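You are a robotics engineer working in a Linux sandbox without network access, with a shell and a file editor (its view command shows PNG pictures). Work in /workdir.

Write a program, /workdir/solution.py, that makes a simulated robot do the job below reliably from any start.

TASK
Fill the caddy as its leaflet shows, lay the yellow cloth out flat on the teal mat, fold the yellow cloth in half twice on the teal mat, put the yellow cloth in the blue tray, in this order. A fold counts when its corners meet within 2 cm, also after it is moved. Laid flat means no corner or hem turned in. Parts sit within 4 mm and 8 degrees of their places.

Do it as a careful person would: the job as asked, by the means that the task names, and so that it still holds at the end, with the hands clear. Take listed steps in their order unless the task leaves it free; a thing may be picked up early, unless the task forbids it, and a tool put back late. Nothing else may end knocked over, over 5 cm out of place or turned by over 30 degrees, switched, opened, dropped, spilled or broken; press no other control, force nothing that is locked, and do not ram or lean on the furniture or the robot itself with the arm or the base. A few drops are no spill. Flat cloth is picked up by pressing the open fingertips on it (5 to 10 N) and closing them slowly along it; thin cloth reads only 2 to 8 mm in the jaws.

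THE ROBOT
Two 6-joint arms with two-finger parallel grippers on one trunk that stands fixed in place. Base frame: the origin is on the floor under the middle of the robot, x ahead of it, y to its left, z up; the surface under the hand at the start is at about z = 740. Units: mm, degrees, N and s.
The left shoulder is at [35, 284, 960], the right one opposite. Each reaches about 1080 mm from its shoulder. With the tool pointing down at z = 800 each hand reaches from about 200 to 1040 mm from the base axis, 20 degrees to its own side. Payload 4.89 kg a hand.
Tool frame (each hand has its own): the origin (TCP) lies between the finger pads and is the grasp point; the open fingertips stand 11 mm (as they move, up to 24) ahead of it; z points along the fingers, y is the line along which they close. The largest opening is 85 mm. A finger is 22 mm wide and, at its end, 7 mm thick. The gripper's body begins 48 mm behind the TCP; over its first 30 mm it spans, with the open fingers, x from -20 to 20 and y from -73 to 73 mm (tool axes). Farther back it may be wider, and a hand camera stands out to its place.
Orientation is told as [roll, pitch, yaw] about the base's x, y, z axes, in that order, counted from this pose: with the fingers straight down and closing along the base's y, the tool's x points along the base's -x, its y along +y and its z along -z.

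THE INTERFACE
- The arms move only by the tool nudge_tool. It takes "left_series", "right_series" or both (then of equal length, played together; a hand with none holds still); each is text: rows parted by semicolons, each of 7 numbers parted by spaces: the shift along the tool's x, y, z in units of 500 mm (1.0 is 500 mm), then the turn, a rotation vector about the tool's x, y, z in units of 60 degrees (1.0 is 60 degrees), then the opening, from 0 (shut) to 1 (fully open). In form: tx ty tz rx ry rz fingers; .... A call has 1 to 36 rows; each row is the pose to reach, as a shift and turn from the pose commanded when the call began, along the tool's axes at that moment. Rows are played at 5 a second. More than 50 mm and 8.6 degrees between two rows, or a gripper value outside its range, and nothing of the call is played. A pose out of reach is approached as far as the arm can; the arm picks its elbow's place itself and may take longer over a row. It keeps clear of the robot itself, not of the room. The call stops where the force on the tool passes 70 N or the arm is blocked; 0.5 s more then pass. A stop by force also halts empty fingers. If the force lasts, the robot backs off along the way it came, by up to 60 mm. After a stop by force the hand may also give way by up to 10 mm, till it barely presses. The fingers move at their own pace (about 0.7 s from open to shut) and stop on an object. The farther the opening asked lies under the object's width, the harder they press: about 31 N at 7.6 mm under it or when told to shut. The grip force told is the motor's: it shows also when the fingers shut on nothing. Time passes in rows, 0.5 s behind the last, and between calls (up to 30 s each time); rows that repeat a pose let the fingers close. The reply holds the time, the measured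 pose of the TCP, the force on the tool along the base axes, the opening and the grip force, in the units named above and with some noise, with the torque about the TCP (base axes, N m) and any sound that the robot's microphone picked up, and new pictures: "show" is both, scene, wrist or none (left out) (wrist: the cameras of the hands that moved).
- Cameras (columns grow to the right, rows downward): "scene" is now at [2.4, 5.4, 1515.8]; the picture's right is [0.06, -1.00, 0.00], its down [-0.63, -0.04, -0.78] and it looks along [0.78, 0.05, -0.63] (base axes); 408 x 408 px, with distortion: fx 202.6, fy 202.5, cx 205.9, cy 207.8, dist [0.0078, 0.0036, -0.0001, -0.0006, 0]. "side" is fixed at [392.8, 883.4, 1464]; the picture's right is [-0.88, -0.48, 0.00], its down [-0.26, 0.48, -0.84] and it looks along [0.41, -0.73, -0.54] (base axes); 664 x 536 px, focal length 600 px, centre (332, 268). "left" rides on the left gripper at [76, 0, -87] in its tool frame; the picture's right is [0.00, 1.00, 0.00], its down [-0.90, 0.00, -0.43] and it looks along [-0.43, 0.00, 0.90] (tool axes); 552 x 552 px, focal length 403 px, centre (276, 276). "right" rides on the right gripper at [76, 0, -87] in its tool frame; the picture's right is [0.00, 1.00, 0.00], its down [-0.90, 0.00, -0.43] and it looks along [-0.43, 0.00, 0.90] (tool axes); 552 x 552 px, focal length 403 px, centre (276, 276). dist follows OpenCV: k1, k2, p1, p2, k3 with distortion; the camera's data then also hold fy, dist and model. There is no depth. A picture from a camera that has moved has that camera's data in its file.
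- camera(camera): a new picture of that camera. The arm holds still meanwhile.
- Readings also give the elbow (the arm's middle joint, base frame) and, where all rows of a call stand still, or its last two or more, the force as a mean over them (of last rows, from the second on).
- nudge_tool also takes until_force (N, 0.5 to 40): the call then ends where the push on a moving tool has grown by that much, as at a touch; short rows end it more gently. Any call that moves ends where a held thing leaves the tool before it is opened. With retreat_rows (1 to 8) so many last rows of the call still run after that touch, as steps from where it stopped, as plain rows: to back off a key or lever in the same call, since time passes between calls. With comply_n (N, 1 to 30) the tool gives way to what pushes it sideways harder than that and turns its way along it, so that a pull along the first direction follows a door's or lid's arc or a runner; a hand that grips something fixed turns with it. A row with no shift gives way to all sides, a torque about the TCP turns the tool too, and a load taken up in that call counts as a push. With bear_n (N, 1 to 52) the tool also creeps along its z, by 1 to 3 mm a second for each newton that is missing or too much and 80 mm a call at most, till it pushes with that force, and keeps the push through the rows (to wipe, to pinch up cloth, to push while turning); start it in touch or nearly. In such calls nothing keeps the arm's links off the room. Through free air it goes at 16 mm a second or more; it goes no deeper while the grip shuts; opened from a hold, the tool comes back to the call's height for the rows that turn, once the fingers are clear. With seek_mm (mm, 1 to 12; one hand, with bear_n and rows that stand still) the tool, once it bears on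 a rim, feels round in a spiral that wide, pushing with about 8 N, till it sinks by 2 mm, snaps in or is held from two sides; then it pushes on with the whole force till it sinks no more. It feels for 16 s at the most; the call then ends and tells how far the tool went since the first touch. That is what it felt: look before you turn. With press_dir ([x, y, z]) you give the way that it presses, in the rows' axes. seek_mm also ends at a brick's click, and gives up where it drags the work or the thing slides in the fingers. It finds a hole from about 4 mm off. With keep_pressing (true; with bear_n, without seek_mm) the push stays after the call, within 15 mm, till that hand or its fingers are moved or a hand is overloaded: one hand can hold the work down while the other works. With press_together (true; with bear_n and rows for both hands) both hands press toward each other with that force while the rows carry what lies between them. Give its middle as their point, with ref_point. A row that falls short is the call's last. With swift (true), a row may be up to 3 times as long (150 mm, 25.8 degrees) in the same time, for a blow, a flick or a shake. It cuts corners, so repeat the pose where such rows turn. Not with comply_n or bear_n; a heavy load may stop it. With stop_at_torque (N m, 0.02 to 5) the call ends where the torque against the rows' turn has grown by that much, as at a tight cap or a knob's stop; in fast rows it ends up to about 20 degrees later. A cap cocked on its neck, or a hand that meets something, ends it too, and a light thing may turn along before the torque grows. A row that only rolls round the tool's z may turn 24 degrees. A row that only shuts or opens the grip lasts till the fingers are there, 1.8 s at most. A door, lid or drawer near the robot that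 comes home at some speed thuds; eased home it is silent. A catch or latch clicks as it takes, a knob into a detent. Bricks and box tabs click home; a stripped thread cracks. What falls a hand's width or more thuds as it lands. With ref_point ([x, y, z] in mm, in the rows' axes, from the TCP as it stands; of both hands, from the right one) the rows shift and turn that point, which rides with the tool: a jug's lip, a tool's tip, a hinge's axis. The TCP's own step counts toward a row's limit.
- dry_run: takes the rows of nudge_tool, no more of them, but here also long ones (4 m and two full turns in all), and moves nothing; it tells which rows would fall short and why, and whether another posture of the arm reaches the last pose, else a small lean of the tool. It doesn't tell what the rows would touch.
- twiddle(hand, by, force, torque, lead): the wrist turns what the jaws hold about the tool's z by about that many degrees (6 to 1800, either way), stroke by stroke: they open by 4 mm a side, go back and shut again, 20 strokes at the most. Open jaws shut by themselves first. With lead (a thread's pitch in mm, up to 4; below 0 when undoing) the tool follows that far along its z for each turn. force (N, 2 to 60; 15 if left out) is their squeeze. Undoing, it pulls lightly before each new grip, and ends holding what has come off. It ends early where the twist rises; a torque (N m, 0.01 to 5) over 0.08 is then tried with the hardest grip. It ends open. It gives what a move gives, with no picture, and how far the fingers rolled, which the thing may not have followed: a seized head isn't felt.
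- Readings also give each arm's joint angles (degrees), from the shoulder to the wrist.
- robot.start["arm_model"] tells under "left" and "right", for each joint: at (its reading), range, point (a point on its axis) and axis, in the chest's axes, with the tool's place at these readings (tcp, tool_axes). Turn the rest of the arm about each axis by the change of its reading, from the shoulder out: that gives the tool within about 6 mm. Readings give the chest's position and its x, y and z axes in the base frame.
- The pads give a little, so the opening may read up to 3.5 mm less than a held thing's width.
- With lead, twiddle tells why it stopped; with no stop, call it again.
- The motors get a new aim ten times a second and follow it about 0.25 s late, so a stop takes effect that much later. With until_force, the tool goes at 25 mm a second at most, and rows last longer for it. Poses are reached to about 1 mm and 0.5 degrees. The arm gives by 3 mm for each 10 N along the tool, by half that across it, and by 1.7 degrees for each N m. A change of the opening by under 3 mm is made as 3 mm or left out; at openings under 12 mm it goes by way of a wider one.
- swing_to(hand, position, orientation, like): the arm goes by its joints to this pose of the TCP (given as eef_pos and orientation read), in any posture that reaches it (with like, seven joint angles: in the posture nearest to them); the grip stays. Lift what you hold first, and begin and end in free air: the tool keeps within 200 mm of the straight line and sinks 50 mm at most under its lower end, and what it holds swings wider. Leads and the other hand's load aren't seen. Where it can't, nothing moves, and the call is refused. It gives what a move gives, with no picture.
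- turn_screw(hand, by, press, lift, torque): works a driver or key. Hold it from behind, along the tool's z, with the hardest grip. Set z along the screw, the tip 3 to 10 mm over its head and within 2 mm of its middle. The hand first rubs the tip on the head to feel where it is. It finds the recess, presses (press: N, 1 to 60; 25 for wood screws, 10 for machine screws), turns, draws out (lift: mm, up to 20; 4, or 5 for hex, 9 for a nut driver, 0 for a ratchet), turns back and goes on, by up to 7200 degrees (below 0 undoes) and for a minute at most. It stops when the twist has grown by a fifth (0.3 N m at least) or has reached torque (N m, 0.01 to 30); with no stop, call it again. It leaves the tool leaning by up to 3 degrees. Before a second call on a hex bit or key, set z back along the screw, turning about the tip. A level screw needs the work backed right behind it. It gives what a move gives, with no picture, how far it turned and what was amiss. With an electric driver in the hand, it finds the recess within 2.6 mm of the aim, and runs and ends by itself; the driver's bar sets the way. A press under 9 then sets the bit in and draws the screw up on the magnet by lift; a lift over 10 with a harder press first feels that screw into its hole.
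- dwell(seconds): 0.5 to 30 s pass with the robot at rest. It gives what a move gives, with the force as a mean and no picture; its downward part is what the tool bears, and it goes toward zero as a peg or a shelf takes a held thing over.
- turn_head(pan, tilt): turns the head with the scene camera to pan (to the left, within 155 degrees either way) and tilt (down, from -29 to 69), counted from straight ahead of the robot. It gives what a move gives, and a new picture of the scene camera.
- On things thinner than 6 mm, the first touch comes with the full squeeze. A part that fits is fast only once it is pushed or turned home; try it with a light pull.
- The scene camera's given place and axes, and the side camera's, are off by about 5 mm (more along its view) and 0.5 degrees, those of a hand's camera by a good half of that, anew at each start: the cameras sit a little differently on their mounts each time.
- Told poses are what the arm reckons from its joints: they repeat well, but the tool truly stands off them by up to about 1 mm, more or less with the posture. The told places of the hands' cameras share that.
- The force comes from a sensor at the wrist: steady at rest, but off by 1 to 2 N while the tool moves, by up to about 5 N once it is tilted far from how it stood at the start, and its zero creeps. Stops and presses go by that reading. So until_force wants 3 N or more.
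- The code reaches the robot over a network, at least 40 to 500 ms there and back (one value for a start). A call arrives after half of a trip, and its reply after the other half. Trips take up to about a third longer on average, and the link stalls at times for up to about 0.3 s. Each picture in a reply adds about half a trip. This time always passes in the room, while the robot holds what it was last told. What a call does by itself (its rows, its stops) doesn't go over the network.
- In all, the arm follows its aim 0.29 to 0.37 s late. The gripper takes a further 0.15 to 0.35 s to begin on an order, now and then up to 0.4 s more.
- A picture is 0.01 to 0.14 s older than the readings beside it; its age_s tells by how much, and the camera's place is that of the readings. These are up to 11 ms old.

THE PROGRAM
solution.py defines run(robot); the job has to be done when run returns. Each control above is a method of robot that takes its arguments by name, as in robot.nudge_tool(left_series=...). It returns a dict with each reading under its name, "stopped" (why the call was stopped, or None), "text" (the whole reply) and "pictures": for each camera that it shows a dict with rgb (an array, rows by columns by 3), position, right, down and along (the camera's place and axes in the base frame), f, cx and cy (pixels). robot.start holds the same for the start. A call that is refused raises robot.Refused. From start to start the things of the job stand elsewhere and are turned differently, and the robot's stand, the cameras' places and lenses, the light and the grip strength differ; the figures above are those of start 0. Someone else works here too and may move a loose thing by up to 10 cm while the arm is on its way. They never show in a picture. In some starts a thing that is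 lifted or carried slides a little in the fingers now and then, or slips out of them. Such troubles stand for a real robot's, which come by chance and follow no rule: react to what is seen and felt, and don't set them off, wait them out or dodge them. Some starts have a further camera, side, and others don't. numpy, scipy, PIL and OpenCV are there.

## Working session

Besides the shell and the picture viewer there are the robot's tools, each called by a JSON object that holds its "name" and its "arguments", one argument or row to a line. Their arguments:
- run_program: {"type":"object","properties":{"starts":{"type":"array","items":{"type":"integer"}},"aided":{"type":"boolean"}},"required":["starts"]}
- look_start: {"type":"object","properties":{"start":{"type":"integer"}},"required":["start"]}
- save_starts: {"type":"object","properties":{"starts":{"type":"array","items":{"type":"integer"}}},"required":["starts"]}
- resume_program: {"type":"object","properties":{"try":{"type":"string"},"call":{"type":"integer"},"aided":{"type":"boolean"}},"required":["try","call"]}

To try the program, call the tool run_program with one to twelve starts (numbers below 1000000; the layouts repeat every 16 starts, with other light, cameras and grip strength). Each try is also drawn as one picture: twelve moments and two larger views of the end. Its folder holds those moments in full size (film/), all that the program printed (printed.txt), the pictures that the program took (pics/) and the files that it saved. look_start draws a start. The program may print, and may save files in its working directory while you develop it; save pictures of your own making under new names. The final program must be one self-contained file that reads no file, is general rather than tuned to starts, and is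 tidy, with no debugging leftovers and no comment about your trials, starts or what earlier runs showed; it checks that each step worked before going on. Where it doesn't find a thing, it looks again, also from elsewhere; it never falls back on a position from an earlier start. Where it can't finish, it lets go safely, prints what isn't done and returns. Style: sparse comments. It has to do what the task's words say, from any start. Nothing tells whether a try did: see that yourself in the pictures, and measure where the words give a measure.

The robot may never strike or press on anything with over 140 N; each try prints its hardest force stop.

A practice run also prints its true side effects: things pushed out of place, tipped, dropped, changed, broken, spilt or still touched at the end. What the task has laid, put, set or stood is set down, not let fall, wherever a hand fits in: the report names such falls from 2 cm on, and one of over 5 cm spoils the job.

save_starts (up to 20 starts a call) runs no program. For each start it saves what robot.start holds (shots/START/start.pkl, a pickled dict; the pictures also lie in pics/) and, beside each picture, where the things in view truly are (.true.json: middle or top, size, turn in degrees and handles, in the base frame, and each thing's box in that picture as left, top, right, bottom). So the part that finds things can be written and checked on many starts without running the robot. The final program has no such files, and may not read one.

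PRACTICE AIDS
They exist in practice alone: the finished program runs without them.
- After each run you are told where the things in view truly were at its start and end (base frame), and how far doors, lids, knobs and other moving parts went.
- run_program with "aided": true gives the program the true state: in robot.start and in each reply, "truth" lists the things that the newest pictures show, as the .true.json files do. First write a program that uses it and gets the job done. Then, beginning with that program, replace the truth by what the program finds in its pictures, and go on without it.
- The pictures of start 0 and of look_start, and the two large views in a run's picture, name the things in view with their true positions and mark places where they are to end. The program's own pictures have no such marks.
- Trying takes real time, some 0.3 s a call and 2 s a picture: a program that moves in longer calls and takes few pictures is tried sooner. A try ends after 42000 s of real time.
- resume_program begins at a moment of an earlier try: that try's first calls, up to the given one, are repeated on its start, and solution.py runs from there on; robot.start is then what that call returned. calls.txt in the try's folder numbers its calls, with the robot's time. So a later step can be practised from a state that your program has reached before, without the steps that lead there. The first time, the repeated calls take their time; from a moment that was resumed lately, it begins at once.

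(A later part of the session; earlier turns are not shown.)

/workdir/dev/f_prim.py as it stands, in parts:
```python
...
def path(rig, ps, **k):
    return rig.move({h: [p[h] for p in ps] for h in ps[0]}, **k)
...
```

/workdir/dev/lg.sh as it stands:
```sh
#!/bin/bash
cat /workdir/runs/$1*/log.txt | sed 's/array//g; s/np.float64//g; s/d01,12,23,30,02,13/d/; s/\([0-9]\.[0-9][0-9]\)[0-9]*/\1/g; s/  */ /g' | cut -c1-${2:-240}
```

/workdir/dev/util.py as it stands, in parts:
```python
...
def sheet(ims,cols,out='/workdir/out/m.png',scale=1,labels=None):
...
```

View /workdir/out/m.png

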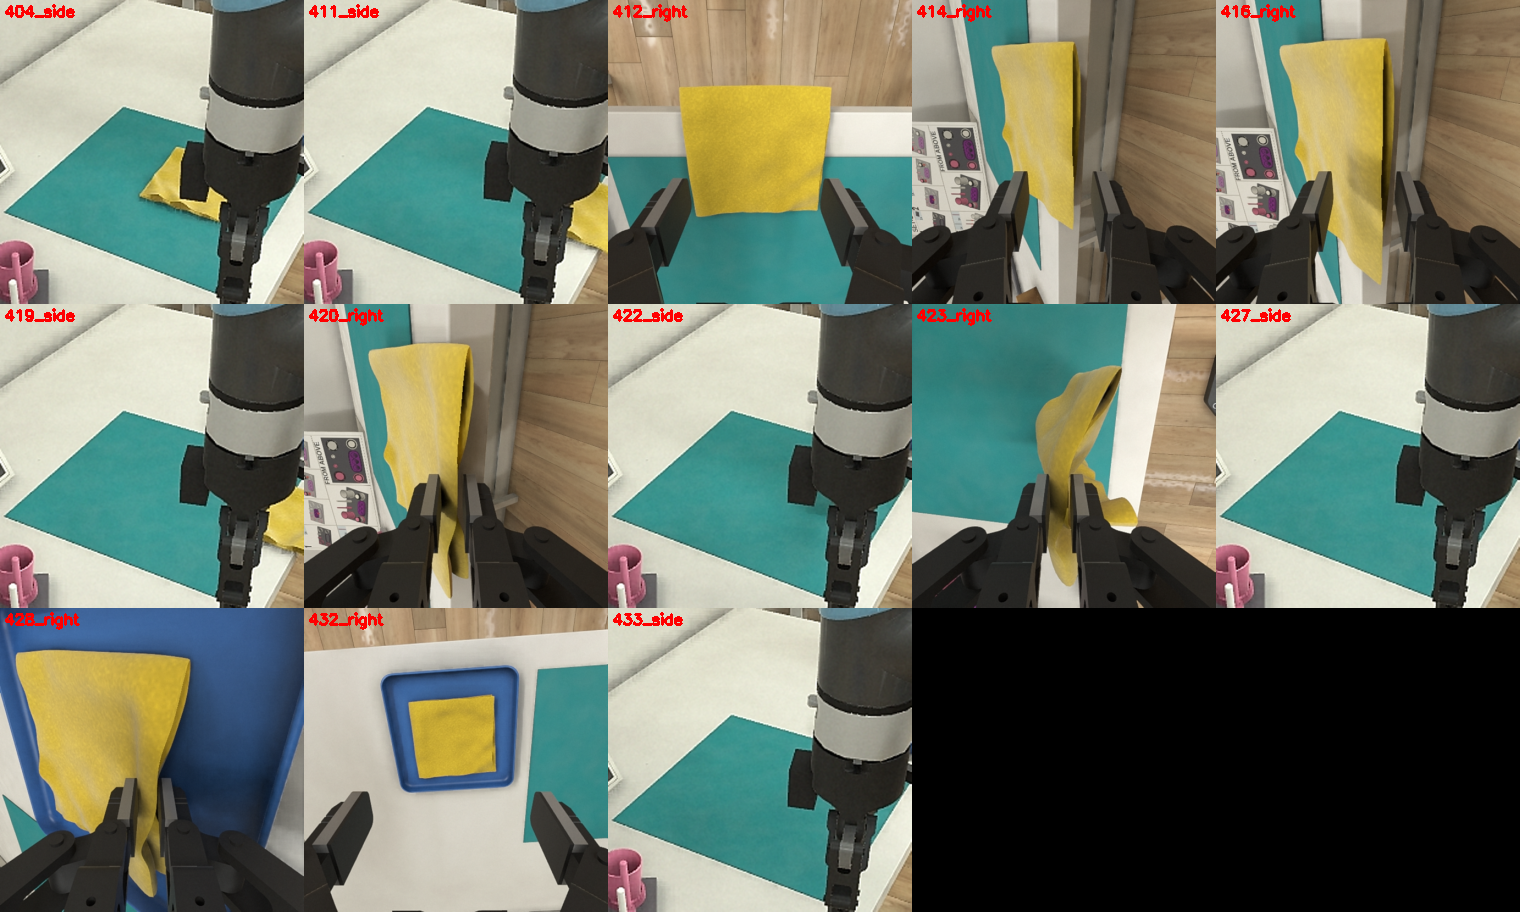

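```bash
cd /workdir && for r in 010 011 012 013; do echo "== $r"; dev/lg.sh $r 150 | grep -v pinch; sed -n '/^def run/,$p' runs/${r}_start0/solution.py | sed -n '4,30p' | grep -v "except\|_tb" | cut -c1-200; done
```

```text
== 010
[2 473s 115r] 0 ([[775, 104, 1013], [755, 133, 783], [787, -120, 789], [775, -97, 1018]], 0.12, 1041.0, {}) [2.0, 2.0]
[2 473s 115r] [ 0.1 -0.9 -0.6] [-0.4 0.5 -0.2]
[4 476s 131r] -45 ([[782, 104, 1012], [774, 135, 781], [773, -122, 788], [775, -101, 1018]], 0.11, 1040.0, {}) [2.0, 2.0]
[4 476s 131r] [-0.1 -3.8 -0.1] [-0.5 3.8 -0.3]
[6 480s 152r] ahead ([[1015, 106, 996], [997, 130, 769], [1011, -114, 767], [1005, -103, 996]], 0.18, 1021.0, {}) [2.0, 2.0]
[8 482s 164r] graze ([[900, 106, 932], [968, 114, 743], [973, -112, 743], [890, -104, 934]], 0.37, 957.0, {}) [2.0, 2.0]
[10 487s 186r] down ([[675, 109, 743], [922, 139, 743], [912, -150, 743], [676, -102, 744]], 0.79, 769.0, {}) [2.0, 2.0]
[13 499s 229r] free ([[610, 66, 741], [882, 129, 743], [911, -156, 743], [650, -117, 743]], 0.83, 767.0, {}) [55.8, 55.8]
[16 509s 237r] ([[610, 66, 741], [882, 129, 743], [911, -156, 743], [650, -117, 743]], 0.83, 767.0, {})
    for inward in (0, -45):
        path(rig, [both(rig, 780, 1050, 100, inward)], step=15, settle=4)
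        snap(bench, inward); note(rig.force("left"), rig.force("right"))
    path(rig, [both(rig, 990, 1025, 102, -45, 40)], step=25, settle=4)
    snap(bench, "ahead")
    path(rig, [both(rig, 880, 965, 102, -45, 25)], step=20, settle=0)
    snap(bench, "graze")
    path(rig, [both(rig, 740, 830, 102, -45, 0), both(rig, 680, 772, 102, -45)], step=20, settle=2)
    snap(bench, "down")
    rig.grip({"left": 56, "right": 56}, rows=6)
    rig.move({h: [shifted(rig.pose(h), 120*UP)] for h in HANDS}, step=20)
    snap(bench, "free")
    bench.park("left"); bench.look("right", (780, 0), 380); note(cloth_truth())
== 011
[1 489s 105r] [-0.2 -1.8 0.2]
[6 503s 125r] ([[626, 79, 743], [902, 129, 743], [906, -159, 743], [647, -100, 744]], 0.8, 768.0, {})
[16 526s 200r] None ([[626, 80, 743], [776, 62, 820], [791, -93, 804], [647, -94, 744]], 0.47, 847.0, {}) [2.4, 2.0]
[16 526s 200r] [ 0.3 -0.1 -0.5] [0.2 0.2 0. ]
[18 529s 219r] None ([[623, 80, 742], [684, 42, 746], [717, -69, 750], [643, -100, 744]], 0.33, 793.0, {}) [2.4, 2.0]
[18 529s 219r] [ 0.1 -0.6 0. ] [-0.5 0.4 0.8]
[22 532s 233r] open ([[623, 80, 742], [690, 37, 749], [729, -68, 753], [644, -100, 744]], 0.34, 790.0, {}) [40.5, 40.1]
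[27 545s 251r] ([[622, 80, 742], [661, 46, 771], [686, -92, 764], [641, -100, 744]], 0.34, 789.0, {})
    S = {"left": 1, "right": -1}
    rig.move({h: [shifted(rig.pose(h), (0, -7*S[h], -2))] for h in HANDS}, step=4, settle=2); note(rig.force("left"))
    rig.grip({"left": 56, "right": 56}, rows=1)
    rig.move({h: [shifted(rig.pose(h), 120*UP)] for h in HANDS}, step=20)
    c = top_view(bench)[:, :2]
    jobs = {"left": (c[1], c[0], c[2]), "right": (c[2], c[3], c[1])}
    ends = {}
    for h, (a, b, n) in jobs.items():
        u = unit(unit(b - a) + unit(n - a)); d = unit(b - a); v = u - 2 * d * (u @ d)
        yaw = heading(u) + 90 * S[h]
        ends[h] = (a + 64*u, b + 64*v, yaw, v)
        if h == "left": rig.go("right", pose_of((800, -250, 900), 45))
        pinch(bench, h, a + 64*u, heading(u), yaw)
    snap(bench, "pinched")
    def arc(t):
        out = {}
        for h, (p, q, yaw, v) in ends.items():
            R = norm(q - p) / 2
            out[h] = tip_pose(p + (q - p) * (1 - np.cos(np.pi*t)) / 2, 747 + 6*t + 0.85 * R * np.sin(np.pi*t), yaw - 90*S[h]*t)
        return out
    for ts in (np.linspace(0, .5, 9)[1:], np.linspace(.5, 1, 9)[1:]):
        s = rig.move({h: [arc(t)[h] for t in ts] for h in HANDS}, step=25, settle=1); snap(bench, s); note(rig.force("left"), rig.force("right"))
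    rig.view("left"); rig.view("right")
    rig.grip({"left": 40, "right": 40}, rows=1); snap(bench, "open"); rig.view("left")
    rig.move({h: [shifted(rig.pose(h), at(-85*ends[h][3], 2)), shifted(rig.pose(h), at(-100*ends[h][3], 80))] for h in HANDS}, step=12)
    top_view(bench)
== 012
[0 0s 91r] [862.4 80.4 767.3 -39.4 0.2 0. ] [ 867.4 -110.4 767.7 39. 0.1 0. ]
[2 528s 117r] up ([[646, 162, 815], [684, 98, 1018], [684, -102, 1010], [637, -83, 782]], 0.17, 1044.0, {}) [2.4, 2.0]
[2 528s 117r] [ 0.1 -0.3 -1. ] [-0.3 0. -0.8]
[4 531s 126r] 100 ([[577, 153, 800], [625, 103, 1003], [623, -108, 999], [589, -92, 769]], 0.18, 1030.0, {}) [2.4, 2.0]
[4 531s 126r] [ 0.4 0. -0.8] [ 0.1 0.1 -0.2]
[6 532s 136r] 104 ([[576, 153, 801], [624, 106, 1004], [622, -111, 999], [587, -91, 769]], 0.18, 1031.0, {}) [2.4, 2.0]
[6 532s 136r] [ 0.3 -0.2 -0.6] [-0.7 0.1 -0.5]
[8 534s 145r] 108 ([[578, 154, 800], [624, 111, 1003], [623, -115, 998], [587, -93, 769]], 0.17, 1030.0, {}) [2.4, 2.0]
[8 534s 145r] [-0.3 -0.5 -0.6] [-0.3 0.5 -0.7]
[10 536s 155r] graze ([[668, 156, 746], [704, 108, 944], [703, -113, 939], [629, -36, 748]], 0.27, 971.0, {}) [2.4, 2.0]
[12 541s 180r] down ([[670, 137, 743], [910, 110, 743], [911, -117, 743], [680, -128, 762]], 0.86, 767.0, {}) [2.4, 2.0]
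[12 541s 180r] [-0.5 0.2 -0.3] [-0.7 0.5 0.2]
[17 553s 198r] ([[670, 137, 743], [929, 132, 743], [929, -128, 743], [678, -128, 762]], 0.91, 762.0, {})
    def both(x, z, half, yaw=45, lean=0):
        return {h: tilted((x, S[h]*half, z), -S[h]*yaw, 0, lean) for h in HANDS}
    note(rig.pose("left"), rig.pose("right"))
    path(rig, [both(780, 900, 95, 60), both(680, 1050, 97, 60)], step=25, settle=3); snap(bench, "up"); note(rig.force("left"), rig.force("right"))
    for half in (100, 104, 108):
        path(rig, [both(620, 1035, half)], step=20, settle=3); snap(bench, half); note(rig.force("left"), rig.force("right"))
        if rig.force("right")[1] - rig.force("left")[1] > 3: break
    half -= 2
    path(rig, [both(700, 975, half)], step=20, settle=0); snap(bench, "graze")
    path(rig, [both(850, 830, half), both(905, 771, half)], step=20, settle=2); snap(bench, "down"); note(rig.force("left"), rig.force("right"))
    rig.grip({"left": 56, "right": 56}, rows=1)
    rig.move({h: [shifted(rig.pose(h), (-20, 0, 120))] for h in HANDS}, step=20)
    top_view(bench)
== 013
[4 547s 164r] ([[670, 137, 743], [930, 132, 743], [911, -117, 743], [680, -128, 762]], 0.89, 762.0, {})
[8 553s 192r] ([[672, 135, 743], [932, 133, 743], [936, -131, 743], [681, -129, 762]], 0.92, 762.0, {})
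[12 562s 201r] ([[672, 135, 743], [932, 133, 743], [936, -131, 743], [681, -129, 762]], 0.92, 762.0, {})
[23 596s 372r] up ([[793, 146, 803], [795, 131, 779], [809, -140, 791], [772, -117, 792]], 0.12, 923.0, {}) [2.0, 2.0]
[23 596s 372r] [-0.3 -0.6 -0.9]
[25 599s 391r] back ([[670, 146, 799], [670, 131, 776], [682, -141, 790], [649, -115, 791]], 0.11, 922.0, {}) [2.0, 2.0]
[27 602s 409r] graze ([[739, 142, 749], [722, 111, 743], [754, -142, 745], [699, -109, 759]], 0.19, 873.0, {}) [2.0, 2.0]
[29 605s 437r] down ([[757, 142, 745], [740, 124, 751], [768, -142, 744], [756, -126, 764]], 0.42, 780.0, {}) [2.0, 2.0]
[35 617s 465r] ([[756, 138, 745], [738, 123, 751], [767, -142, 744], [755, -128, 764]], 0.47, 771.0, {})
    for h in HANDS: unpinch(bench, h, 30 * toward(45 * S[h])); rig.view(h); note(cloth_truth())
    rig.move({h: [shifted(rig.pose(h), (-20, 0, 100))] for h in HANDS}, step=20)
    c = top_view(bench)[:, :2]
    xm = 803
    rig.go("right", pose_of((xm, -100, 900), 90)); rig.go("left", pose_of((xm, 200, 900), -90))
    for h in HANDS: pinch(bench, h, np.array([xm, 3 + 100 * S[h]]), 0, -90 * S[h], gap=44, share=0)
    snap(bench, "pinched")
    def both(x, z): return {h: pose_of((x, 3 + 100 * S[h], z), -90 * S[h]) for h in HANDS}
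    path(rig, [both(xm, 860), both(xm, 925)], step=15, settle=2); snap(bench, "up"); note(rig.force("left"))
    path(rig, [both(680, 920)], step=20, settle=2); snap(bench, "back")
    path(rig, [both(760, 870)], step=15, settle=0); snap(bench, "graze")
    path(rig, [both(830, 800), both(860, 775)], step=15, settle=2); snap(bench, "down"); rig.view("left")
    rig.grip({"left": 30, "right": 30}, rows=1)
    rig.move({h: [shifted(rig.pose(h), (10, 0, 120))] for h in HANDS}, step=20)
    top_view(bench)
```

```bash
cd /workdir && python3 - <<'E'
import sys; sys.path.insert(0,'dev')
from util import *
import os
ims=[];lab=[]
for d in sorted(glob.glob('runs/018_*'))+sorted(glob.glob('runs/017_start[14]')):
    fs=sorted(glob.glob(d+'/pics/*_right.png'))
    f=fs[1]
    ims.append(f); lab.append(d[-7:]+' '+os.path.basename(f)[:3])
sheet(ims,5,scale=0.5,labels=lab)
E
```

```text
(no output)
```

View /workdir/out/m.png

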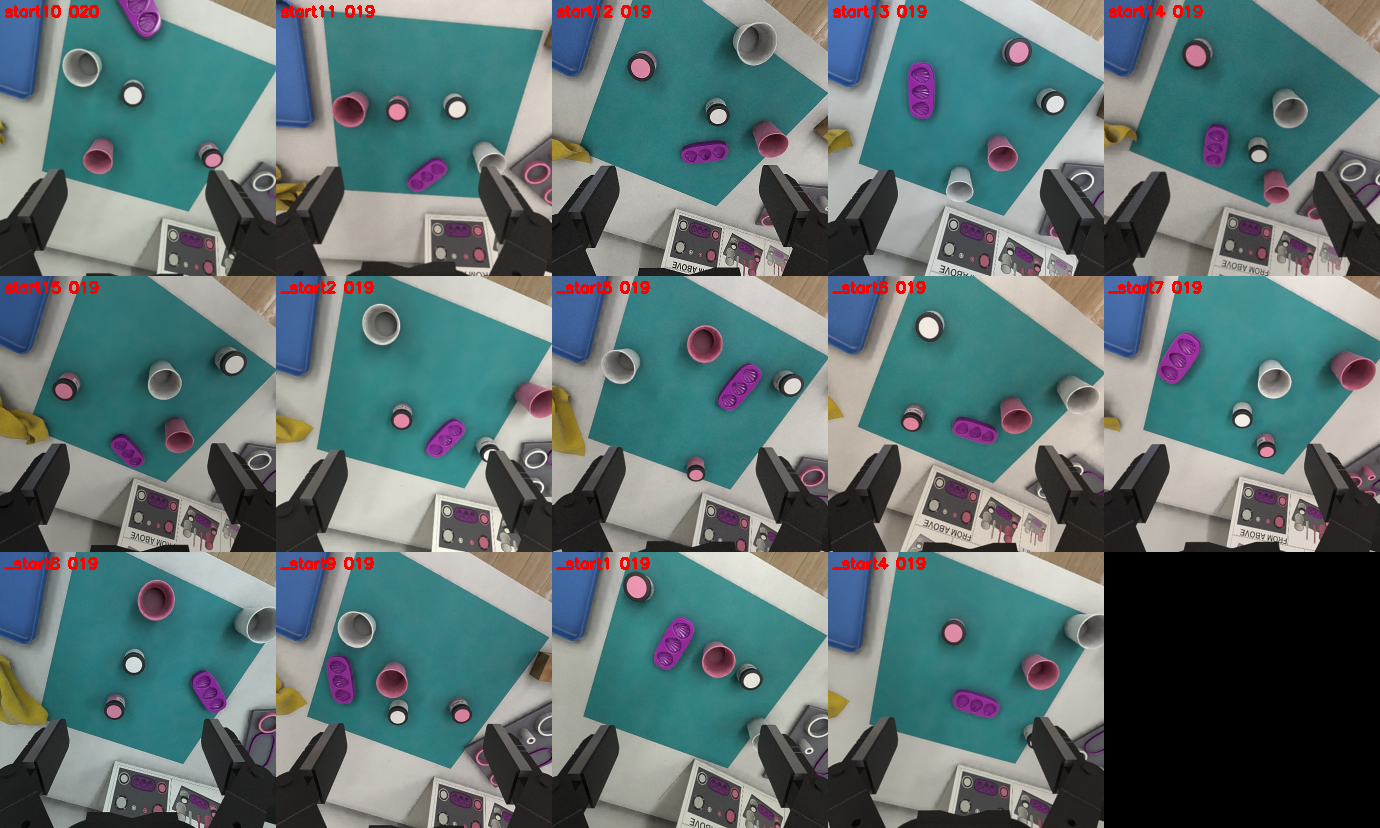

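```bash
cd /workdir && dev/lg.sh 031 170 | grep -v "press\|closed\|taken\| put "; dev/lg.sh 033 170 | grep -v "press\|closed\|taken\| put "; sed -n '/^def run/,$p' runs/031_start0/solution.py | head -12; python3 - <<'E'
import sys; sys.path.insert(0,'dev')
from util import *
ims=['runs/031_start0/pics/352_right.png']+sorted(glob.glob('runs/031_start0/pics/*_right.png'))[-4:]
sheet(ims,5,scale=0.55,labels=[i[-13:] for i in ims])
E
```

```text
[1 0s 1r] [[683, 164, 743], [962, 162, 743], [962, -116, 743], [676, -127, 749]] 0.94 753.0 d 279 278 286 291 395 407 [56.4, 56.1]
[11 660s 64r] pinched [[723, 163, 743], [966, 160, 743], [963, -120, 743], [717, -128, 743]] 0.84 762.0 d 243 280 246 291 371 381 [2.0, 2.0]
[13 665s 97r] hang [[967, 148, 972], [965, 140, 743], [965, -138, 746], [951, -142, 975]] 0.1 1002.0 d 229 278 229 290 365 365 [2.0, 2.0]
[15 671s 129r] laid [[691, 144, 745], [945, 144, 743], [943, -140, 743], [684, -146, 758]] 0.88 772.0 d 254 284 260 290 380 390 [2.0, 2.0]
[17 674s 144r] upright [[685, 146, 743], [945, 144, 743], [943, -140, 743], [686, -146, 743]] 0.9 765.0 d 260 284 257 292 385 389 [2.0, 2.0]
[35 706s 268r] ([[658, 146, 743], [944, 143, 743], [940, -140, 743], [652, -146, 746]], 0.98, 752.0, {})
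[36 706s 269r] flat [[658, 146, 743], [944, 143, 743], [940, -140, 743], [652, -146, 746]] 0.98 752.0 d 286 283 288 292 402 411 [85.3, 85.3]
[48 734s 366r] pinched [[675, 147, 743], [927, 143, 743], [921, -142, 743], [671, -148, 747]] 0.86 767.0 d 252 285 250 295 380 388 [2.0, 2.0]
[50 737s 387r] hang [[796, 145, 779], [797, 141, 784], [797, -140, 781], [783, -146, 778]] 0.08 925.0 d 6 281 16 291 285 287 [2.0, 2.0]
[54 745s 426r] laid [[845, 144, 743], [842, 142, 744], [841, -142, 750], [844, -150, 743]] 0.5 761.0 d 4 284 11 294 286 292 [2.0, 2.0]
[61 760s 450r] ([[845, 144, 743], [842, 142, 744], [842, -142, 750], [844, -150, 743]], 0.52, 754.0, {})
[62 760s 451r] fold 1 [[845, 144, 743], [842, 142, 744], [842, -142, 750], [844, -150, 743]] 0.52 754.0 d 4 284 11 294 286 292 [85.3, 84.7]
[70 785s 539r] pinched [[844, 117, 743], [841, 116, 744], [841, -112, 750], [844, -121, 743]] 0.41 774.0 d 3 228 12 238 229 237 [85.3, 3.1]
[73 789s 559r] hang [[839, 4, 790], [838, 5, 795], [836, -22, 799], [839, -13, 791]] 0.07 941.0 d 5 27 12 17 28 18 [85.3, 3.1]
[76 796s 607r] laid [[841, 51, 747], [837, 48, 748], [842, 36, 743], [841, 52, 746]] 0.24 773.0 d 5 14 16 1 16 6 [85.3, 2.7]
[81 805s 627r] ([[841, 51, 747], [837, 47, 748], [842, 36, 743], [841, 53, 746]], 0.25, 758.0, {})
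[82 805s 627r] fold 2 [[841, 51, 747], [837, 47, 748], [842, 36, 743], [841, 53, 746]] 0.25 758.0 d 6 13 17 2 16 7 [85.3, 85.3]
[5 820s 50r] [1.3 0. 4.6] [-145.5 -0.1 -2.1 -0. 0.1 0.1]
[7 823s 57r] slid [[700, 49, 748], [694, 44, 749], [700, 33, 743], [700, 50, 747]] 0.27 759.0 d 8 14 17 1 17 9 [85.3, 72.4]
[8 823s 58r] [550.64 -24. 753.36 90. -0. -62. ] ((372.89), (69.22))
[15 836s 86r] gripped [[699, 49, 748], [693, 44, 749], [700, 33, 743], [699, 50, 747]] 0.27 759.0 d 8 14 17 1 17 9 [85.3, 12.2]
[18 841s 114r] hang [[675, 35, 795], [678, 29, 805], [662, 26, 796], [670, 36, 795]] 0.09 944.0 d 12 19 13 5 16 15 [85.3, 11.6]
[22 850s 163r] laid [[810, -259, 750], [806, -268, 750], [807, -267, 745], [809, -257, 749]] 0.25 771.0 d 10 5 11 2 10 11 [85.3, 11.6]
[27 860s 182r] ([[810, -259, 750], [806, -268, 750], [807, -267, 745], [810, -257, 749]], 0.25, 760.0, {})
[28 860s 183r] tray [[810, -259, 750], [806, -268, 750], [807, -267, 745], [810, -257, 749]] 0.25 760.0 d 10 5 11 2 10 12 [85.3, 85.3]
def run(robot):
  try:
    bench = resumed(robot, 0, M0); rig = bench.rig; F = Fingers(rig)
    c = relay(bench, F, corners(bench))
    if min(norm(c[0] - c[1]), norm(c[2] - c[3])) < 268: return
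    c = crease1(bench, F, c)
    if max(norm(c[0] - c[1]), norm(c[2] - c[3])) > 30: return
    c = crease2(bench, F, c)
  except Exception:
        note(_tb.format_exc()); print(_tb.format_exc()[-100:])
```

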